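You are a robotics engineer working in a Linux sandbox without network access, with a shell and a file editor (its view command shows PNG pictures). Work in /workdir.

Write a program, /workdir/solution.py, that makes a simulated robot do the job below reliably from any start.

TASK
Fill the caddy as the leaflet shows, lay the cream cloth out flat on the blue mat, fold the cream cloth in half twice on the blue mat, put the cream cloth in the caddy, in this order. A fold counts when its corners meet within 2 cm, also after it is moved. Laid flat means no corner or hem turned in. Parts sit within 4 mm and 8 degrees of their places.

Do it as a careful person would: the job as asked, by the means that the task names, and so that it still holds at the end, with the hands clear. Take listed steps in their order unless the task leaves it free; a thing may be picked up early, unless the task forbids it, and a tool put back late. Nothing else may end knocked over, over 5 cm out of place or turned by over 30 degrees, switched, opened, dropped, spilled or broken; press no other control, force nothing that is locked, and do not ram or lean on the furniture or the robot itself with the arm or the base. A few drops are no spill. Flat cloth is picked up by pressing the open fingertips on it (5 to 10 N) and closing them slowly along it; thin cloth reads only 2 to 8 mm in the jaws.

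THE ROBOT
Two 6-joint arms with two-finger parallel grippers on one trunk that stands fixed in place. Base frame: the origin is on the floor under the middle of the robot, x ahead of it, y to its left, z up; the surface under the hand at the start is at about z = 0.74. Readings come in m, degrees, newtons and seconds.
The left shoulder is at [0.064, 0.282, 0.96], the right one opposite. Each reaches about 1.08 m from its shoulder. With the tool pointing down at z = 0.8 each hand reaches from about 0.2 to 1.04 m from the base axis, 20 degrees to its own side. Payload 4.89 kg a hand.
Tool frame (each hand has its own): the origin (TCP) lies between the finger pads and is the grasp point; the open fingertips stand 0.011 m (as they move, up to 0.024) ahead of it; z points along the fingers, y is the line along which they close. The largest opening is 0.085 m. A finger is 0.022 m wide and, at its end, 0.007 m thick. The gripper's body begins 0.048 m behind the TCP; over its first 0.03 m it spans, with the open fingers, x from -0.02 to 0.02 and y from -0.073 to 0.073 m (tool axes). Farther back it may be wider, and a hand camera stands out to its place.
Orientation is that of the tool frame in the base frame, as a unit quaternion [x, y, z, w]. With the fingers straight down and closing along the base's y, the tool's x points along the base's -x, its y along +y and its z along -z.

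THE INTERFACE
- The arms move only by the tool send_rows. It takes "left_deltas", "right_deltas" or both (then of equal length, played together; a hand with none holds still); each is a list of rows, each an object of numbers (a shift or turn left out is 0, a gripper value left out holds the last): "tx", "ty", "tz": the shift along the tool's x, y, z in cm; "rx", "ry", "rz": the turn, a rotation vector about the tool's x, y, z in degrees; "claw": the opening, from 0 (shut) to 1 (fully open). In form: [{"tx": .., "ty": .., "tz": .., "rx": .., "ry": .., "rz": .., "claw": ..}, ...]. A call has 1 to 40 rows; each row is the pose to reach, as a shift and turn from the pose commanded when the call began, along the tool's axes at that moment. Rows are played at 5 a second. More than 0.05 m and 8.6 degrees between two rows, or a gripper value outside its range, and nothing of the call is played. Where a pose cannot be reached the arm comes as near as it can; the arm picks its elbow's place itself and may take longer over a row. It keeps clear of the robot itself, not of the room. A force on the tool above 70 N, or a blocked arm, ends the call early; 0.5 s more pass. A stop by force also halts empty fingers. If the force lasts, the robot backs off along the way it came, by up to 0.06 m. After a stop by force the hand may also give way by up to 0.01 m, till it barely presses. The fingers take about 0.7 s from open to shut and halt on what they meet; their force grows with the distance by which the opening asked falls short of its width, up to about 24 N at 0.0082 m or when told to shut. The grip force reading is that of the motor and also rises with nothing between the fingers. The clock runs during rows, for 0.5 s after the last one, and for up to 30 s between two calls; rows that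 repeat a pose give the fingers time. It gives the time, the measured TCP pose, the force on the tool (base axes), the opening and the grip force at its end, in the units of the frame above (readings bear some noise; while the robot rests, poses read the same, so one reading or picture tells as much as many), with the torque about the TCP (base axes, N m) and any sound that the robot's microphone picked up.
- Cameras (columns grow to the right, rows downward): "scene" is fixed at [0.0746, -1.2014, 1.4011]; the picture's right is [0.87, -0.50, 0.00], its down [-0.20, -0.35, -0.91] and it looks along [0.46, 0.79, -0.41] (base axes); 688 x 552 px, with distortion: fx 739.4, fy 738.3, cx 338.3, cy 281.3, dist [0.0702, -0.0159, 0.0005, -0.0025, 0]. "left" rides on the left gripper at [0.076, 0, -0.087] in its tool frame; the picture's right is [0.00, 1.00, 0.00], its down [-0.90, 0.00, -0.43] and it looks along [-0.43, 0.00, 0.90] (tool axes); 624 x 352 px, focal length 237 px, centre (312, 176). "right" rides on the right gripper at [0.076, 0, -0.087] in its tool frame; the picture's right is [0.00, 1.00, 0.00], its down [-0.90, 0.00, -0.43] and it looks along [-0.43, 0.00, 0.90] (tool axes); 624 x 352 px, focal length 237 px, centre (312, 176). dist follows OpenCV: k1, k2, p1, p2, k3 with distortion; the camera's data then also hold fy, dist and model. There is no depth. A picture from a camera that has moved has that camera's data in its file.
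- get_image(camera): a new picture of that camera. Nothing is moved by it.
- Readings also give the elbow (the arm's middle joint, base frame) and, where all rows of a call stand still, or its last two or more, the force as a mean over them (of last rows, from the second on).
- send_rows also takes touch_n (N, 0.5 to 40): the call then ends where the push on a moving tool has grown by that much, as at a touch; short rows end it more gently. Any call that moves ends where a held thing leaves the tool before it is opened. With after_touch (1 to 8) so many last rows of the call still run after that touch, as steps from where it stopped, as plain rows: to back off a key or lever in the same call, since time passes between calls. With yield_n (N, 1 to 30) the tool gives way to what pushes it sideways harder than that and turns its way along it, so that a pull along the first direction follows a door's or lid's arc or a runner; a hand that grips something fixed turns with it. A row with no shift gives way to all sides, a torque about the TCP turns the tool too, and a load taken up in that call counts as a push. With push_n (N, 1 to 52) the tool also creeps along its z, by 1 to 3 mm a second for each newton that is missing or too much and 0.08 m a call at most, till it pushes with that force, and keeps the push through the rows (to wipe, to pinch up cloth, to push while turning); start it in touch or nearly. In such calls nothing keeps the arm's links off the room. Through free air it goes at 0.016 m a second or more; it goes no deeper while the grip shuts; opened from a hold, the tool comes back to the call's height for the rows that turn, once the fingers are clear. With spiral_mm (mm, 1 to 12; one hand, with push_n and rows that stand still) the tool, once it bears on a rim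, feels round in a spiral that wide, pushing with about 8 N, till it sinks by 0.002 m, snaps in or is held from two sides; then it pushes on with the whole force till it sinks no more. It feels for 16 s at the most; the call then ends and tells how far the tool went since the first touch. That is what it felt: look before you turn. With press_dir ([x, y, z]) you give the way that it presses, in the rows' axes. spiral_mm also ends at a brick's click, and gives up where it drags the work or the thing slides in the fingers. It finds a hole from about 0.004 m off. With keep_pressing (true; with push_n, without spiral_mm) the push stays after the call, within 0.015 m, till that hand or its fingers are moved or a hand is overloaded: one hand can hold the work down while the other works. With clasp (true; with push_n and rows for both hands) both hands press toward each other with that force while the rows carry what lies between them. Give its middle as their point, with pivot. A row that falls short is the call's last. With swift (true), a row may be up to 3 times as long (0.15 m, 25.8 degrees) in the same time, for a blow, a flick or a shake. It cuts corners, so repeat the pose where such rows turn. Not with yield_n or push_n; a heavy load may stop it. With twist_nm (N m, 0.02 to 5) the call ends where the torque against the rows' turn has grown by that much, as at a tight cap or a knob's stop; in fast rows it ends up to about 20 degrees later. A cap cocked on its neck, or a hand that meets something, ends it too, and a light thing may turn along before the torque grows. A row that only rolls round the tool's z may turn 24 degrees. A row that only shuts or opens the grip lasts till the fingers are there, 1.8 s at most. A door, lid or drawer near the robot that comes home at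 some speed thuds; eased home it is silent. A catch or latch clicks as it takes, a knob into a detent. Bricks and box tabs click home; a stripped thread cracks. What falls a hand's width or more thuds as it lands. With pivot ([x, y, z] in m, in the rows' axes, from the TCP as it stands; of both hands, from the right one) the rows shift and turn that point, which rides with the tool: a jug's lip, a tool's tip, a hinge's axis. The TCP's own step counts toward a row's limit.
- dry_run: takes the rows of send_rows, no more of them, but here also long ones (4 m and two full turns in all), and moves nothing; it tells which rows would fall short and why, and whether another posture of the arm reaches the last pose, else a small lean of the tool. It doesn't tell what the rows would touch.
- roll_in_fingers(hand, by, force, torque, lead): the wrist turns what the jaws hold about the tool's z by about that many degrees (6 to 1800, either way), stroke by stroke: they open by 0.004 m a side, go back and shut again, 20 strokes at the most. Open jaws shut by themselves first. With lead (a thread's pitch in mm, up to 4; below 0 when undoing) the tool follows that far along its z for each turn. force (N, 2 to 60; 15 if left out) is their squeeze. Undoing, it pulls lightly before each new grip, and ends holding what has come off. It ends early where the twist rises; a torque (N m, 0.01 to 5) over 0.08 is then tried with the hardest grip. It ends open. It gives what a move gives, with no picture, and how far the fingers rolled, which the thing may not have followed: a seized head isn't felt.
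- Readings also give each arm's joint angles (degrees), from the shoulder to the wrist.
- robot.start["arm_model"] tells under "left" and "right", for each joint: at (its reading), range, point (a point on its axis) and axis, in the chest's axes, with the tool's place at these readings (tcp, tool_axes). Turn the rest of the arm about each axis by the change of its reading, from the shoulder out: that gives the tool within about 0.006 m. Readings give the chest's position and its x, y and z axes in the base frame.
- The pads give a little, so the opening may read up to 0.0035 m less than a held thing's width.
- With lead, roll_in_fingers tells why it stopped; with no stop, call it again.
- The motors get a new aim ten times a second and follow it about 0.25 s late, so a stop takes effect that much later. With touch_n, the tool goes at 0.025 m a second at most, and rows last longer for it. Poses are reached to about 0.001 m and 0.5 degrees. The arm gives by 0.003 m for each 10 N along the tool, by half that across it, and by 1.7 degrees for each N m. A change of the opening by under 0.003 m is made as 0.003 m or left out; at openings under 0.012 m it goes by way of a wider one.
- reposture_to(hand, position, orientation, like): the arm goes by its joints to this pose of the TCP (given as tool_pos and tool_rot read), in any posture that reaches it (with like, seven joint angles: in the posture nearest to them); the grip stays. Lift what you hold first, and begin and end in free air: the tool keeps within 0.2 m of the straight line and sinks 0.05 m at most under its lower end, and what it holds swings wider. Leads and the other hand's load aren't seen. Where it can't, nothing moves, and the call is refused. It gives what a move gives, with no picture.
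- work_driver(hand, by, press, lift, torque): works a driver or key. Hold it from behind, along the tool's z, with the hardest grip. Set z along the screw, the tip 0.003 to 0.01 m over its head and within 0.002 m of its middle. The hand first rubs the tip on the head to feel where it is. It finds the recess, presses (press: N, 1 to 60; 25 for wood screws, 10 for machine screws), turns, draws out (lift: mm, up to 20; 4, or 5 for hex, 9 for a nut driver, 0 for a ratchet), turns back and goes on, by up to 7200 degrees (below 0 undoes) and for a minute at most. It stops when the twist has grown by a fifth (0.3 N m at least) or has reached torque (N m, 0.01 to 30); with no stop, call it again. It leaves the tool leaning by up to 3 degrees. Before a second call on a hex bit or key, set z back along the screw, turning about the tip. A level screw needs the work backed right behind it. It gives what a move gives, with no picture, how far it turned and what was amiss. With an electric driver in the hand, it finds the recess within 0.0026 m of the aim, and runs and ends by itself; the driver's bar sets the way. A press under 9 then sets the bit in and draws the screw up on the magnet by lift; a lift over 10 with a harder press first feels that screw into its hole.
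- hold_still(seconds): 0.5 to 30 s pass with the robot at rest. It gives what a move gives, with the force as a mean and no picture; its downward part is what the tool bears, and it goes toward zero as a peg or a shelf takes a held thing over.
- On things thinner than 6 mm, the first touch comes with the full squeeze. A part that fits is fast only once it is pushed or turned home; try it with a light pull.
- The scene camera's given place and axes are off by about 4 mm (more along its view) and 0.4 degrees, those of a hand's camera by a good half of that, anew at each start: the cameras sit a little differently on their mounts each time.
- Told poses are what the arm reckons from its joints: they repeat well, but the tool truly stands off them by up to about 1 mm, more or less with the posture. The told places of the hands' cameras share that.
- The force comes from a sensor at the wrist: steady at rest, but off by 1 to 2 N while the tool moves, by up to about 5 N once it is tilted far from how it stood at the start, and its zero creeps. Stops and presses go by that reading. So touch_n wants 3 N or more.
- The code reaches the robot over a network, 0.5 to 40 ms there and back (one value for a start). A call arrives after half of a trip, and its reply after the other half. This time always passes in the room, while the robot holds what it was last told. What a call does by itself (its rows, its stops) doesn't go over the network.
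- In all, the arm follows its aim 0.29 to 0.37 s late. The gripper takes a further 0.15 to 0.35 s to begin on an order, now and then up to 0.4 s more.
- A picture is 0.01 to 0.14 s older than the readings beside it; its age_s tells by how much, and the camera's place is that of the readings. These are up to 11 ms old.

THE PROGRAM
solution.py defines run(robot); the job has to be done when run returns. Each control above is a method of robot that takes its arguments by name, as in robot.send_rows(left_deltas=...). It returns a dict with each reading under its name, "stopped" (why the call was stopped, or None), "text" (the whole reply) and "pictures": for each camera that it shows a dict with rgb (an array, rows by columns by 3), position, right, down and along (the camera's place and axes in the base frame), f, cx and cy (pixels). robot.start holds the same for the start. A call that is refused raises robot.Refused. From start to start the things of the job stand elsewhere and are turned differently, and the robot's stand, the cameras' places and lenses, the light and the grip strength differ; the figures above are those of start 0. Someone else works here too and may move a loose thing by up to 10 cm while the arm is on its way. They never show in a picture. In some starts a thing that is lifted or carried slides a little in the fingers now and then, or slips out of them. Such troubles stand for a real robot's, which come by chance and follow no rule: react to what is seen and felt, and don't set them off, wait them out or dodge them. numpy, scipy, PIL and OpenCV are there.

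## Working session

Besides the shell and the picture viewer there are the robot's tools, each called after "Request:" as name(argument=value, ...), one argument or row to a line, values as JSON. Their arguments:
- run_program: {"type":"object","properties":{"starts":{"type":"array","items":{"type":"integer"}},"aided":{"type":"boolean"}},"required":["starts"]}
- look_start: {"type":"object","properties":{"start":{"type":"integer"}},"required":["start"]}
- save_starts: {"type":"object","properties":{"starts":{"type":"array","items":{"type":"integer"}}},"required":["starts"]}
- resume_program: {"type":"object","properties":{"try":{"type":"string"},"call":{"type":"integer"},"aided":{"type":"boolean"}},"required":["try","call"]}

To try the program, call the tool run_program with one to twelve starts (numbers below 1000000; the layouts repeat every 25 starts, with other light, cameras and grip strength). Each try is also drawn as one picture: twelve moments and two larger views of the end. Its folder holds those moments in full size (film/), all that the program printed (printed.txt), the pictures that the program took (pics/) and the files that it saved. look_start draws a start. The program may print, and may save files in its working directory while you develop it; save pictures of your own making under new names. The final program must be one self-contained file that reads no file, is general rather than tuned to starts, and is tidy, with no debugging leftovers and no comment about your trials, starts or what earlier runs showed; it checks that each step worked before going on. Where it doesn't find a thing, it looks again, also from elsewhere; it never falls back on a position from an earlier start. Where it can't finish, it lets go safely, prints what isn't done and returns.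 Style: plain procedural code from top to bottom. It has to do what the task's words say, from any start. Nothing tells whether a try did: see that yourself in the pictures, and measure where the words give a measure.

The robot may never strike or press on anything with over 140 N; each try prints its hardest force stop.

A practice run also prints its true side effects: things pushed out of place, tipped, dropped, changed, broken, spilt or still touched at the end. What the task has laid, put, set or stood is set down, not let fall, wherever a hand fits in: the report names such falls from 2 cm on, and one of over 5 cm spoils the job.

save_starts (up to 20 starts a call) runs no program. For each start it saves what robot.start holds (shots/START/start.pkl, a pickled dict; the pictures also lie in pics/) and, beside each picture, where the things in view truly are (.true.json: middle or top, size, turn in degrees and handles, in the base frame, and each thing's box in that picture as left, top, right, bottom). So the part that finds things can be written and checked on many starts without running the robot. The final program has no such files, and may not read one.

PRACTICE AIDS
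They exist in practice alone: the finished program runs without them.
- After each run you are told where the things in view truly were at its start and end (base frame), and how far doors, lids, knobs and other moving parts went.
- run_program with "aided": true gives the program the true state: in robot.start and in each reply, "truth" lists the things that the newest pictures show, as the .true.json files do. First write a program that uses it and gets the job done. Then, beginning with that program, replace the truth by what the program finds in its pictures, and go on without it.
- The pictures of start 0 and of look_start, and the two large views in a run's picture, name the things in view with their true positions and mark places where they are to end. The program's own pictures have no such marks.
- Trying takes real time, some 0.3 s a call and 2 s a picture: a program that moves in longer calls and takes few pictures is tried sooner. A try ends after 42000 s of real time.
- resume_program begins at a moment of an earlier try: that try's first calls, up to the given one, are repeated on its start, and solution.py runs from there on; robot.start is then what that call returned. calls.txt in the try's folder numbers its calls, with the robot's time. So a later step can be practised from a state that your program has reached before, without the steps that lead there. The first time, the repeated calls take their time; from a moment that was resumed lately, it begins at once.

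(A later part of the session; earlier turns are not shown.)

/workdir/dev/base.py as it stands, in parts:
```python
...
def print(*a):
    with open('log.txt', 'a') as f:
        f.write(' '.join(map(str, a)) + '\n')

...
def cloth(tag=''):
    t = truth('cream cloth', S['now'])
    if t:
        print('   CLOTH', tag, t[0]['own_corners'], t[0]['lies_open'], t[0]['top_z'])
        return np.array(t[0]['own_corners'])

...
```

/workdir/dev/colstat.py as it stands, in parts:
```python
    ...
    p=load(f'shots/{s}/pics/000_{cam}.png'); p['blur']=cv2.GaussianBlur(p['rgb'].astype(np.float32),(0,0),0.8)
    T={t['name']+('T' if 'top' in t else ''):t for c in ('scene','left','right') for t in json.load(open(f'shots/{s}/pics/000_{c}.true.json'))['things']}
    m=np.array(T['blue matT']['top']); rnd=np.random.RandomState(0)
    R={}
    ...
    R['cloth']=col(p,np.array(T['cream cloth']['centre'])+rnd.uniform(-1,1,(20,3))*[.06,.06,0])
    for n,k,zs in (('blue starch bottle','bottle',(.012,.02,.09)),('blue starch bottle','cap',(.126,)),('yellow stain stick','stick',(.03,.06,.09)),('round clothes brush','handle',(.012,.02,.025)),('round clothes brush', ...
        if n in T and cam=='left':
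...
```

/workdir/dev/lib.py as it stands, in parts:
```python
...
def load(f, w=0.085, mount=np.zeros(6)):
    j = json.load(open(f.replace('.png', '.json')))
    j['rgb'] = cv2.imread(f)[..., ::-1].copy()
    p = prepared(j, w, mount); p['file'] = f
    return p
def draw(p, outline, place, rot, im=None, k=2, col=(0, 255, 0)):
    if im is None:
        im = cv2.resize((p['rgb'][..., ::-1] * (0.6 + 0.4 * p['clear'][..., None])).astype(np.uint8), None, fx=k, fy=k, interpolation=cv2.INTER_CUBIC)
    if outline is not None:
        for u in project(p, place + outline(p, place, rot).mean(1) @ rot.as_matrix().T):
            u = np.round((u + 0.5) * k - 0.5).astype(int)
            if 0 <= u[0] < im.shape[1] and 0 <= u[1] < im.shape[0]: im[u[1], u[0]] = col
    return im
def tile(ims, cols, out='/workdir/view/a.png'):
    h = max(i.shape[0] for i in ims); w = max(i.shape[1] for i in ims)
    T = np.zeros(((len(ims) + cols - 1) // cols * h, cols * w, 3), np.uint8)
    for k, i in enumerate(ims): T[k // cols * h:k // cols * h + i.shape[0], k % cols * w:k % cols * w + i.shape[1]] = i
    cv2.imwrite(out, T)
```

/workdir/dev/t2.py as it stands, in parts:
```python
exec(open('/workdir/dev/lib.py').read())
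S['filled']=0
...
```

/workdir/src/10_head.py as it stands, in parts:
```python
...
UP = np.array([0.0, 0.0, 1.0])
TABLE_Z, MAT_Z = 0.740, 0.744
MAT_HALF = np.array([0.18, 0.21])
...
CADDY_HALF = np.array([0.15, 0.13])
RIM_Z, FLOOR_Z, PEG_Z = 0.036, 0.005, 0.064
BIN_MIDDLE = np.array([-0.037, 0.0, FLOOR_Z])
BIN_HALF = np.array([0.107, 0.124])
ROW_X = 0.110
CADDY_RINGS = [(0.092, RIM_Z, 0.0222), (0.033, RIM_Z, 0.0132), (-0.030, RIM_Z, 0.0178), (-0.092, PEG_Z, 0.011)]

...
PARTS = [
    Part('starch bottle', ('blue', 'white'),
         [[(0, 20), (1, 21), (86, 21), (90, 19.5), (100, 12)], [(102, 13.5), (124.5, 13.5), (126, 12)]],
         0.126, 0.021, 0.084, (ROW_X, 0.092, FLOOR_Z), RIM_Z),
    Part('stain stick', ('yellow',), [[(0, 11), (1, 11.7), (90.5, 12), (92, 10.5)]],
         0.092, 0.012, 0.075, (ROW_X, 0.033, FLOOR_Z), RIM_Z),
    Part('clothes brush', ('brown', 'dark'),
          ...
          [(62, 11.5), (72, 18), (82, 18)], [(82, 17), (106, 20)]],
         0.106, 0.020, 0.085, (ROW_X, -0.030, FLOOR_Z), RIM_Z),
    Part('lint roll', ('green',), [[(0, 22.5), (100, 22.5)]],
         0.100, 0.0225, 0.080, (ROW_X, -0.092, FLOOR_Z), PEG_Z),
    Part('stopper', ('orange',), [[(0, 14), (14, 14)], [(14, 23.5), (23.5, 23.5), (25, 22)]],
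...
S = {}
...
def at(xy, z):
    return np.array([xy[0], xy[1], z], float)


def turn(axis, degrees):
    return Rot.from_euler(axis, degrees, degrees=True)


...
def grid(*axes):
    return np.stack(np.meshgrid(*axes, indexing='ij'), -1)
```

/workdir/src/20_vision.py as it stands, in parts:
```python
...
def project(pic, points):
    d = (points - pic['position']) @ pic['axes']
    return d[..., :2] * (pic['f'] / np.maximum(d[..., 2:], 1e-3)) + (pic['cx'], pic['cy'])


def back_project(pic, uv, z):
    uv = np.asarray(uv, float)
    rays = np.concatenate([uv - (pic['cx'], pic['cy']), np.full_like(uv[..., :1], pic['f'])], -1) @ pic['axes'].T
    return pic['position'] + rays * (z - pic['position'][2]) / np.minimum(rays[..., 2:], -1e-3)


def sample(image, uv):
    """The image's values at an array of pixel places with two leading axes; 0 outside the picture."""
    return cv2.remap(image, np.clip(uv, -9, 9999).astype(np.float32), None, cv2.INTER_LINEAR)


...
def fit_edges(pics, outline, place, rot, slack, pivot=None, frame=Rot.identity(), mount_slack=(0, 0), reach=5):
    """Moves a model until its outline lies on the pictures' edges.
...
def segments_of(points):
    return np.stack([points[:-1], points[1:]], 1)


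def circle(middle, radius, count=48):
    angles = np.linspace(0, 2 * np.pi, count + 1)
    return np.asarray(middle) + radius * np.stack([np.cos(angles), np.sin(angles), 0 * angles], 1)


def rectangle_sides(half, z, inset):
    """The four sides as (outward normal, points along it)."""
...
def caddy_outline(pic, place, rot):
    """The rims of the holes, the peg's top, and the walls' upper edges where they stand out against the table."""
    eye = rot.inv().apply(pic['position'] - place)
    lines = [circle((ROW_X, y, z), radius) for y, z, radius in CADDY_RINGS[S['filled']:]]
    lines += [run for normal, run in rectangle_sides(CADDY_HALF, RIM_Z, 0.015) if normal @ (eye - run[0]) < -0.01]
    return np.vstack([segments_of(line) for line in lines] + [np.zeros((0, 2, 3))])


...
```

View /workdir/view/a.png

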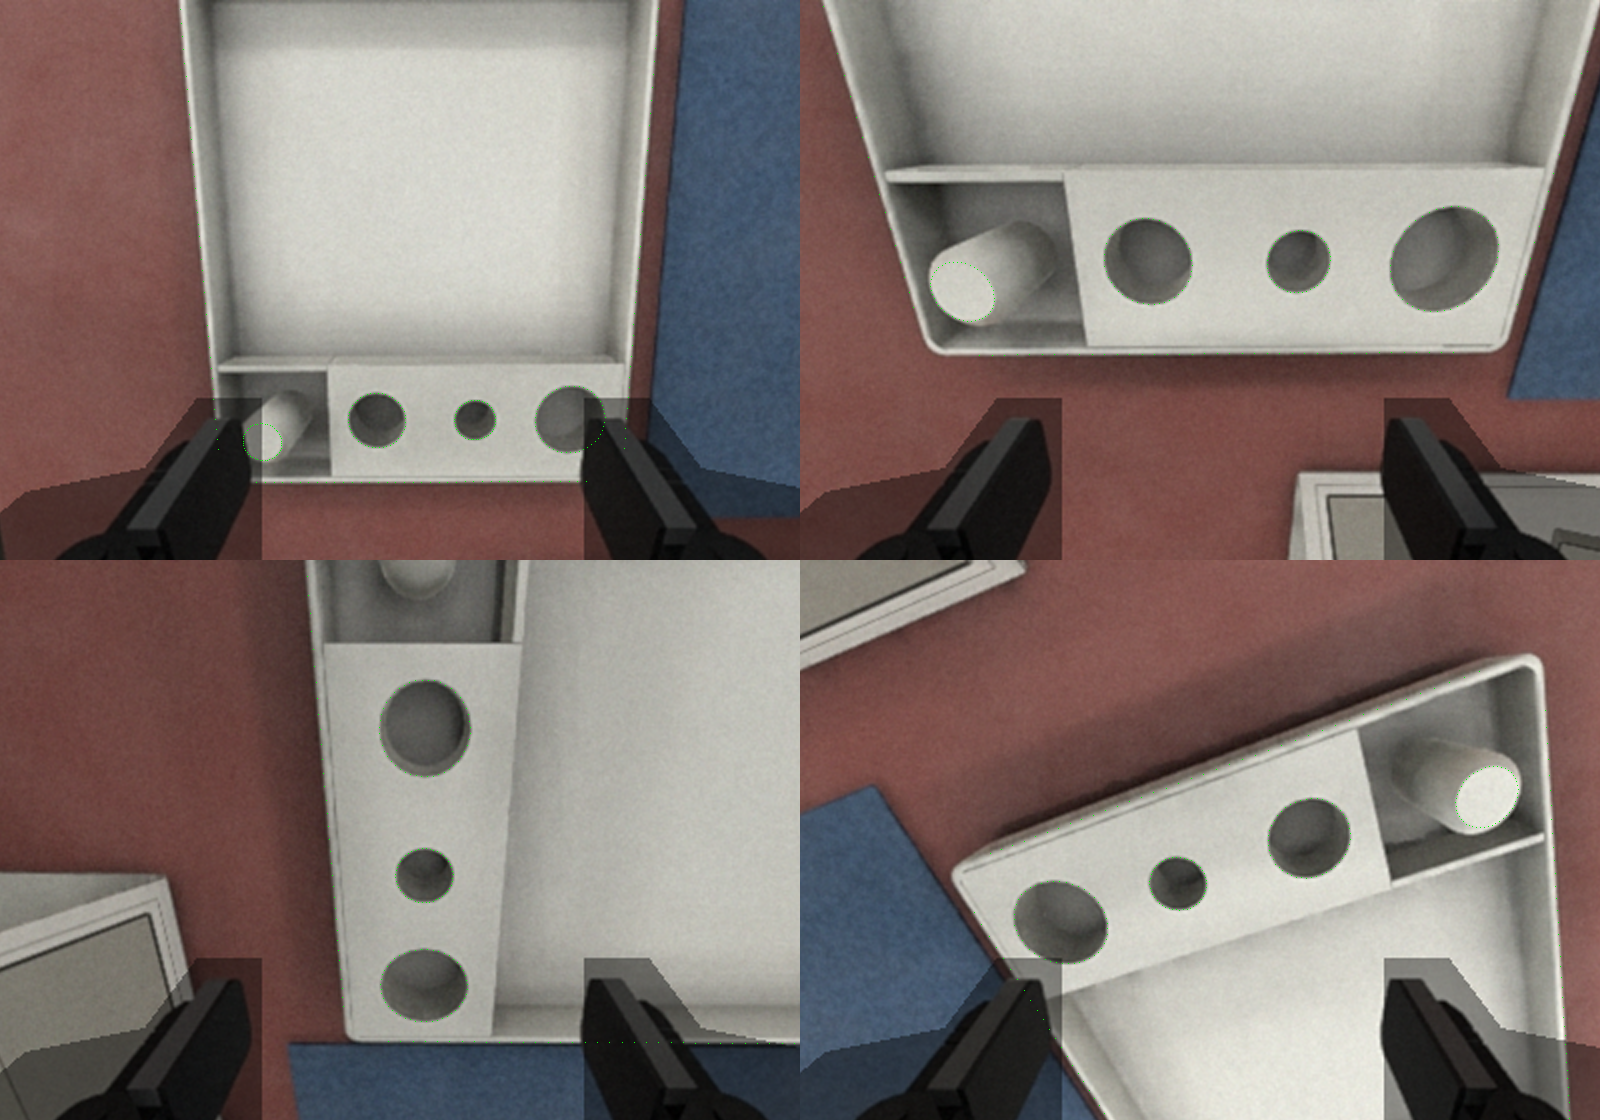

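```bash
cd /workdir
python3 - <<'E'
s=open('src/10_head.py').read()
s=s.replace("RIM_Z, FLOOR_Z, PEG_Z = 0.036, 0.005, 0.064","RIM_Z, FLOOR_Z, PEG_Z = 0.035, 0.005, 0.0637")
s=s.replace("ROW_X = 0.110\n","")
s=s.replace("CADDY_RINGS = [(0.092, RIM_Z, 0.0222), (0.033, RIM_Z, 0.0132), (-0.030, RIM_Z, 0.0178), (-0.092, PEG_Z, 0.011)]",
"CADDY_RINGS = [((0.108, 0.094, RIM_Z), 0.022), ((0.108, 0.034, RIM_Z), 0.013), ((0.108, -0.028, RIM_Z), 0.018),\n               ((0.111, -0.0912, PEG_Z), 0.011)]")
s=s.replace("(ROW_X, 0.092,","(0.108, 0.094,").replace("(ROW_X, 0.033,","(0.108, 0.034,").replace("(ROW_X, -0.030,","(0.108, -0.028,").replace("(ROW_X, -0.092,","(0.111, -0.0912,")
open('src/10_head.py','w').write(s)
s=open('src/20_vision.py').read()
s=s.replace("[circle((ROW_X, y, z), radius) for y, z, radius in CADDY_RINGS[S['filled']:]]","[circle(middle, radius) for middle, radius in CADDY_RINGS[S['filled']:]]")
s=s.replace("rectangle_sides(CADDY_HALF, RIM_Z, 0.015) if","rectangle_sides(CADDY_HALF + 0.0003, RIM_Z, 0.015)\n              if")
open('src/20_vision.py','w').write(s)
E
cat > src/30_findparts.py <<'E'
# ---------------------------------------------------------------- finding the parts

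RINGS = {part.name: [np.vstack([circle((0, 0, z / 1000), r / 1000) for z, r in piece]) for piece in part.pieces]
         for part in PARTS}


def floor_at(xy):
    """The height of whatever a thing at this place would rest on."""
    place, rot = S['caddy']
    if (np.abs(rot.inv().apply(at(xy, place[2]) - place)[:2]) < CADDY_HALF).all():
        return place[2] + FLOOR_Z
    return MAT_Z if (np.abs(xy[:2] - S['mat'][:2]) < MAT_HALF).all() else TABLE_Z


def part_hulls(pic, part, place, rot):
    """The outline of each piece: its points on the part and their pixel places."""
    hulls = []
    for ring in RINGS[part.name]:
        uv = project(pic, place + rot.apply(ring)).astype(np.float32)
        order = cv2.convexHull(uv, returnPoints=False)[:, 0]
        hulls.append((ring[order], uv[order]))
    return hulls


def part_outline(part):
    def outline(pic, place, rot):
        hulls = part_hulls(pic, part, place, rot)
        segments = []
        for points, uv in hulls:
            for k in range(len(uv)):
                count = int(min(np.linalg.norm(uv[k] - uv[k - 1]) / 3, 60)) + 1
                run, pixels = (np.linspace(line[k - 1], line[k], count + 1) for line in (points, uv))
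                segments += [segment for segment, (u, v) in zip(segments_of(run), segments_of(pixels).mean(1))
                             if all(other is uv or cv2.pointPolygonTest(other, (float(u), float(v)), True) < -0.5
                                    for _, other in hulls)]
        return np.array(segments)
    return outline


def part_evidence(pic, part):
    """Above 0 where a pixel has the part's colours, below 0 where it shows the table, mat or cloth."""
    maps = pic['maps']
    evidence = maps[part.colours[0]] - maps['table'] - maps['mat'] - 0.6 * maps['cloth'] - 0.5 * maps['white']
    for colour in part.colours[1:]:
        evidence = evidence + maps[colour] * (1.0 if colour == 'white' else 0.5)
    return np.pad(evidence * pic['clear'], 200)


def best_shift(pic, part, evidence, place, rot, reach):
    """The shift in pixels at which the part's shape covers the most evidence, that amount, and the shape's area."""
    hulls = [uv for _, uv in part_hulls(pic, part, place, rot)]
    low, high = np.floor(np.vstack(hulls).min(0)).astype(int), np.ceil(np.vstack(hulls).max(0)).astype(int) + 1
    if (low - reach < -200).any() or (high + reach + 200 > evidence.shape[::-1]).any():
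        return np.zeros(2), 0.0, 1.0
    shape = np.zeros((high - low)[::-1], np.float32)
    for uv in hulls:
        cv2.fillConvexPoly(shape, np.int32((uv - low) * 16), 1, shift=4)
    (left, top), (right, bottom) = low + 200 - reach, high + 200 + reach
    _, score, _, spot = cv2.minMaxLoc(cv2.matchTemplate(evidence[top:bottom, left:right], shape, cv2.TM_CCORR))
    return np.array(spot) - reach, score, shape.sum()


def resting(part, middle, rot):
    """The place of the part's foot when it rests, turned by rot, with its middle over a point."""
    lowest = min(rot.apply(ring)[:, 2].min() for ring in RINGS[part.name])
    return at(middle[:2] - rot.apply(UP * part.height / 2)[:2], floor_at(middle) - lowest)


def middle_of(part, place, rot):
    return place + rot.apply(UP * part.height / 2)


def find_part(pic, part, near=None, span=0.15, fallen=False):
    """The place of the part's foot and its rotation, or None. With fallen, it may also lie or stand on its head."""
    evidence = part_evidence(pic, part)
    own = cv2.morphologyEx(np.uint8(pic['maps'][part.colours[0]] * pic['clear'] > 0.5), cv2.MORPH_OPEN, np.ones((3, 3)))
    _, _, stats, centres = cv2.connectedComponentsWithStats(own)
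    spots = [back_project(pic, centres[k], TABLE_Z + part.height / 3)
             for k in 1 + np.argsort(-stats[1:, 4]) if stats[k, 4] > 20]
    spots = [p for p in spots if (np.linalg.norm((p - near)[:2]) < span if near is not None else on_table(p))]
    rots = [Rot.identity()]
    if fallen:
        rots += [turn('x', 180)] + [turn('z', yaw) * turn('y', 90) for yaw in range(0, 360, 15)]
    best = None
    for spot in spots[:3]:
        for rot in rots:
            middle = spot
            for reach in (30, 8, 3):
                place = resting(part, middle, rot)
                shift, score, area = best_shift(pic, part, evidence, place, rot, reach)
                middle = middle_of(part, place, rot)
                middle = back_project(pic, project(pic, middle) + shift, middle[2])
            score *= 1.0 if rot is rots[0] else 0.93
            if score / area > 0.4 and (best is None or score > best[0]):
                best = score, resting(part, middle, rot), rot
    if best is None:
        return None
    _, place, rot = best
    place, rot, _, share = fit_edges([pic], part_outline(part), place, rot, (0.003, 0.003, 0.0003, 0.3, 0.3, 8),
                                     pivot=middle_of(part, place, rot), reach=3)
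    return (place, rot) if share > 0.35 else None


def on_table(p):
    return -0.24 < p[0] - S['mat'][0] < 0.47 and -0.8 < p[1] - S['mat'][1] < 0.72


def find_held(pic, part, tool, place, rot):
    """Where a held part really is, given the tool's pose and where the part should be; None if it isn't seen."""
    evidence = part_evidence(pic, part)
    tcp, axes = tool

    def slid(step):
        twist = Rot.from_rotvec(axes.apply((0, step[2], 0)), degrees=True)
        return tcp + twist.apply(place - tcp) + axes.apply((step[0], 0, step[1])), twist * rot

    step = np.zeros(3)
    for size in (1, 1, 0.4):
        tries = step + size * grid((0, -0.004, 0.004), (0, -0.005, 0.005, -0.01, 0.01), (0, -5, 5, -10, 10)).reshape(-1, 3)
        covers = [best_shift(pic, part, evidence, *slid(t), 0)[1:] for t in tries]
        cost = np.abs(tries / (0.004, 0.005, 5)).sum(1)
        k = np.argmax([score * (1 - 0.01 * c) for (score, _), c in zip(covers, cost)])
        step = tries[k]
    if covers[k][0] / covers[k][1] < 0.25:
        return None
    place, rot, _, share = fit_edges([pic], part_outline(part), *slid(step), (0.002, 0.0004, 0.002, 0.7, 3, 0),
                                     pivot=tcp, frame=axes)
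    return (place, rot) if share > 0.35 else None


E
cat > dev/t3.py <<'E'
exec(open('/workdir/dev/lib.py').read())
import time
N=['blue starch bottle','yellow stain stick','round clothes brush','green lint roll','orange stopper']
bad=[];E=[]
t0=time.time()
for s in range(40):
    p=load(f'shots/{s}/pics/000_left.png')
    T={t['name']+('T' if 'top' in t else ''):t for c in ('scene','left','right') for t in json.load(open(f'shots/{s}/pics/000_{c}.true.json'))['things']}
    S['mat']=np.array(T['blue matT']['top']); S['caddy']=(at(T['caddy']['centre'],TABLE_Z),Rot.identity())
    im=draw(p,None,0,0,k=1); note=''
    for n,part in zip(N,PARTS):
        r=find_part(p,part,fallen=len(sys.argv)>1)
        if n not in T: 
            if r: note+=f' {part.name} ghost'
            continue
        c=np.array(T[n]['centre']); vis=sample(p['clear'],project(p,c+np.outer([-.4,0,.4],UP)*part.height)[None]).mean()
        if r is None:
            if vis>.9: note+=f' {part.name} missed'
        else:
            e=np.linalg.norm((middle_of(part,*r)-c)[:2])*1000; E.append(e); draw(p,part_outline(part),*r,im=im,k=1)
            if e>10 or r[1].apply(UP)[2]<.9: note+=f' {part.name} {e:.0f}mm z{r[1].apply(UP)[2]:.0f}'
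    if note: print(s,note); cv2.putText(im,str(s),(140,110),0,.6,(0,255,255)); bad.append(im[90:,130:500])
print(len(E),np.percentile(E,[50,90,100]),time.time()-t0)
if bad: tile(bad[:12],4)
E
python3 dev/t3.py; python3 dev/t3.py f
```

```text
1  stopper missed
2  starch bottle missed
3  starch bottle missed clothes brush missed
4  starch bottle missed
5  clothes brush missed
6  lint roll 12mm z1 stopper missed
7  clothes brush missed
8  clothes brush missed
1  stopper missed
2  starch bottle missed
3  starch bottle 34mm z-0 clothes brush missed
4  starch bottle missed
5  clothes brush missed
6  lint roll 12mm z1 stopper 15mm z-0
7  clothes brush 25mm z0
8  clothes brush missedTraceback (most recent call last):
  File "/workdir/dev/t3.py", line 9, in <module>
    S['mat']=np.array(T['blue matT']['top']); S['caddy']=(at(T['caddy']['centre'],TABLE_Z),Rot.identity())
                                                             ~^^^^^^^^^
KeyError: 'caddy'
Traceback (most recent call last):
  File "/workdir/dev/t3.py", line 9, in <module>
    S['mat']=np.array(T['blue matT']['top']); S['caddy']=(at(T['caddy']['centre'],TABLE_Z),Rot.identity())
                                                             ~^^^^^^^^^
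KeyError: 'caddy'
```

```bash
cd /workdir; sed -i "s/at(T\['caddy'\]\['centre'\],TABLE_Z)/at(S['mat'][:2]+[-.015,-.37],TABLE_Z)/" dev/t3.py; sed -i "s/tile(bad\[:12\],4)/tile([cv2.resize(b,None,fx=1.1,fy=1.1) for b in bad[:16]],4)/" dev/t3.py; python3 dev/t3.py | tr '\n' ';'
```

```text
1  stopper missed;2  starch bottle missed;3  starch bottle missed clothes brush missed;4  starch bottle missed;5  clothes brush missed;6  lint roll 12mm z1 stopper missed;7  clothes brush missed;8  clothes brush missed;9  clothes brush missed;11  clothes brush missed;12  starch bottle missed;13  clothes brush missed;14  starch bottle missed clothes brush missed;15  starch bottle missed clothes brush missed;16  starch bottle missed clothes brush missed;17  starch bottle missed clothes brush missed;20  clothes brush missed;21  clothes brush missed;22  starch bottle missed clothes brush missed;23  clothes brush missed;26  starch bottle missed stopper missed;27  starch bottle missed clothes brush missed;30  clothes brush missed;31  clothes brush missed stopper missed;37  clothes brush missed;39  starch bottle missed clothes brush missed;105 [ 2.7866  6.4899 11.7582] 11.383573770523071;
```

View /workdir/view/a.png

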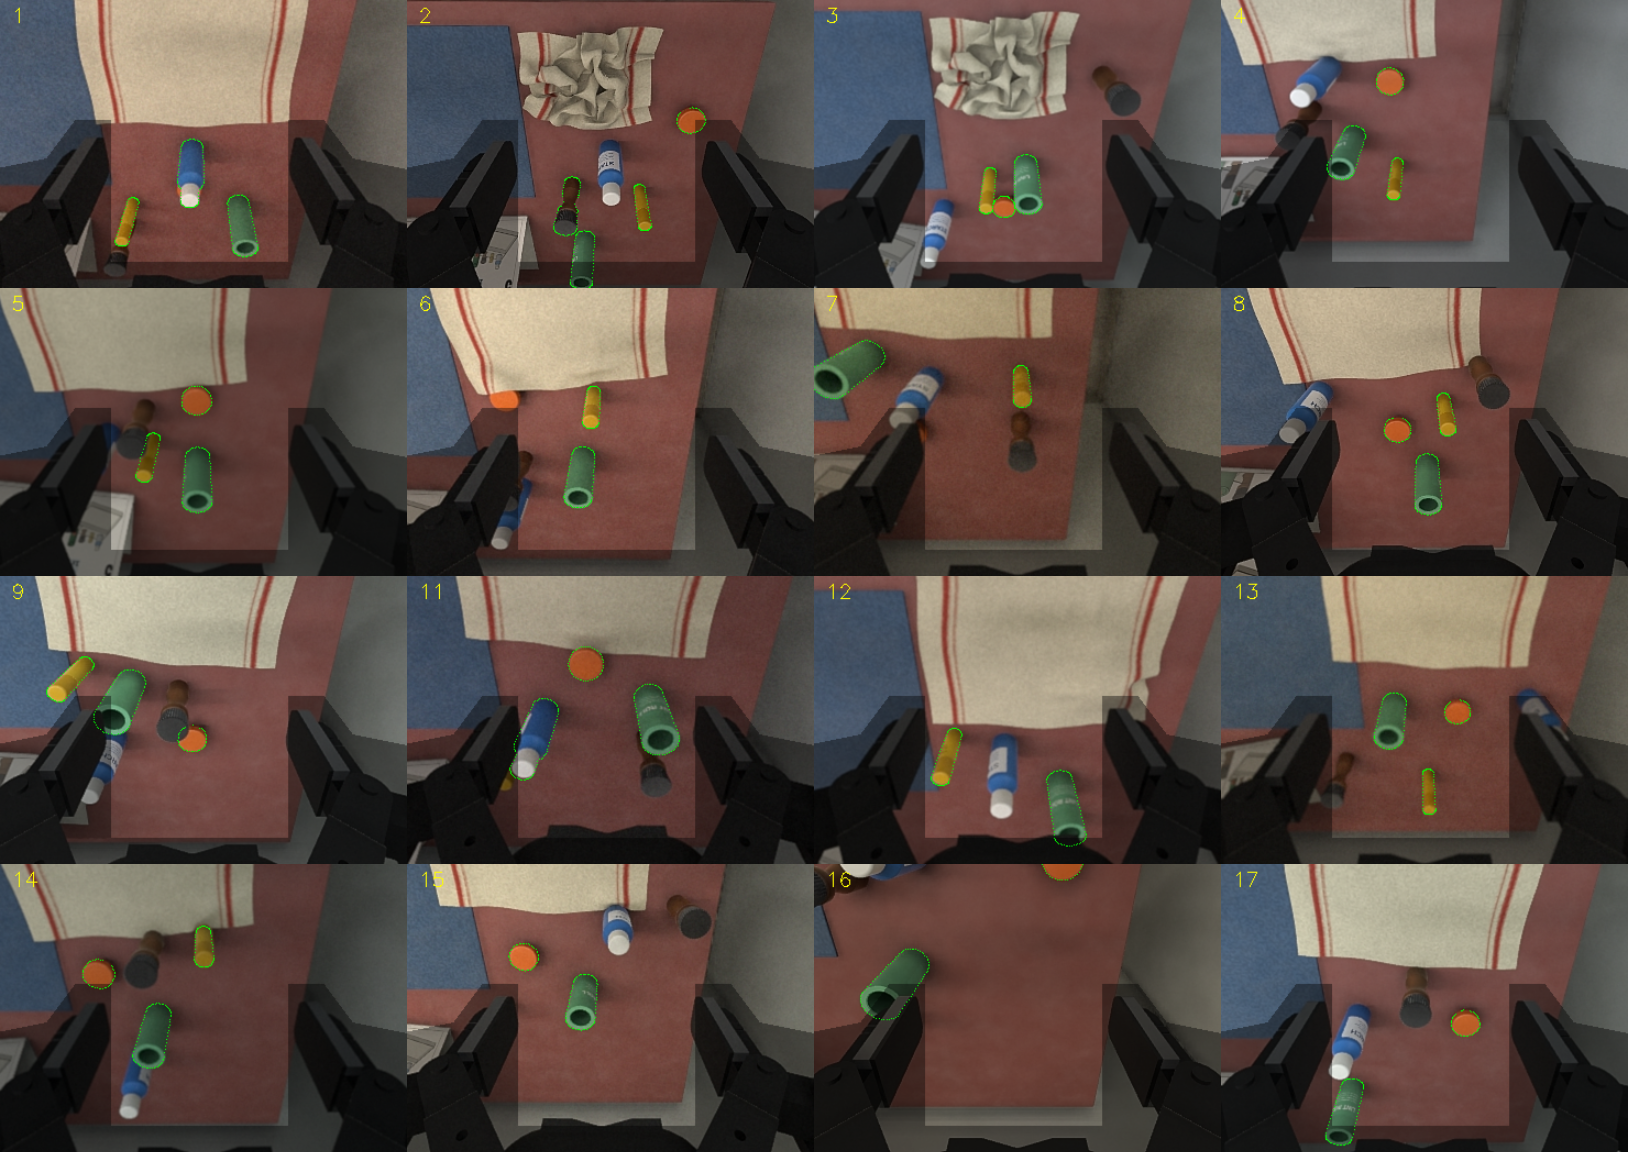

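```bash
cd /workdir; ls src dev; wc -l src/*.py
```

```text
dev:
base.py
colstat.py
crop.py
e1.py
e10.py
e11.py
e12.py
e13.py
e14.py
e15.py
e16.py
e17.py
e18.py
e19.py
e2.py
e20.py
e21.py
e3.py
e4.py
e5.py
e6.py
e7.py
e8.py
e9.py
last.sh
lib.py
mk.sh
pic.py
sheet.py
t1.py
t2.py
t3.py
vs.py

src:
10_head.py
20_vision.py
30_findparts.py
   95 src/10_head.py
  189 src/20_vision.py
  130 src/30_findparts.py
  414 total
```

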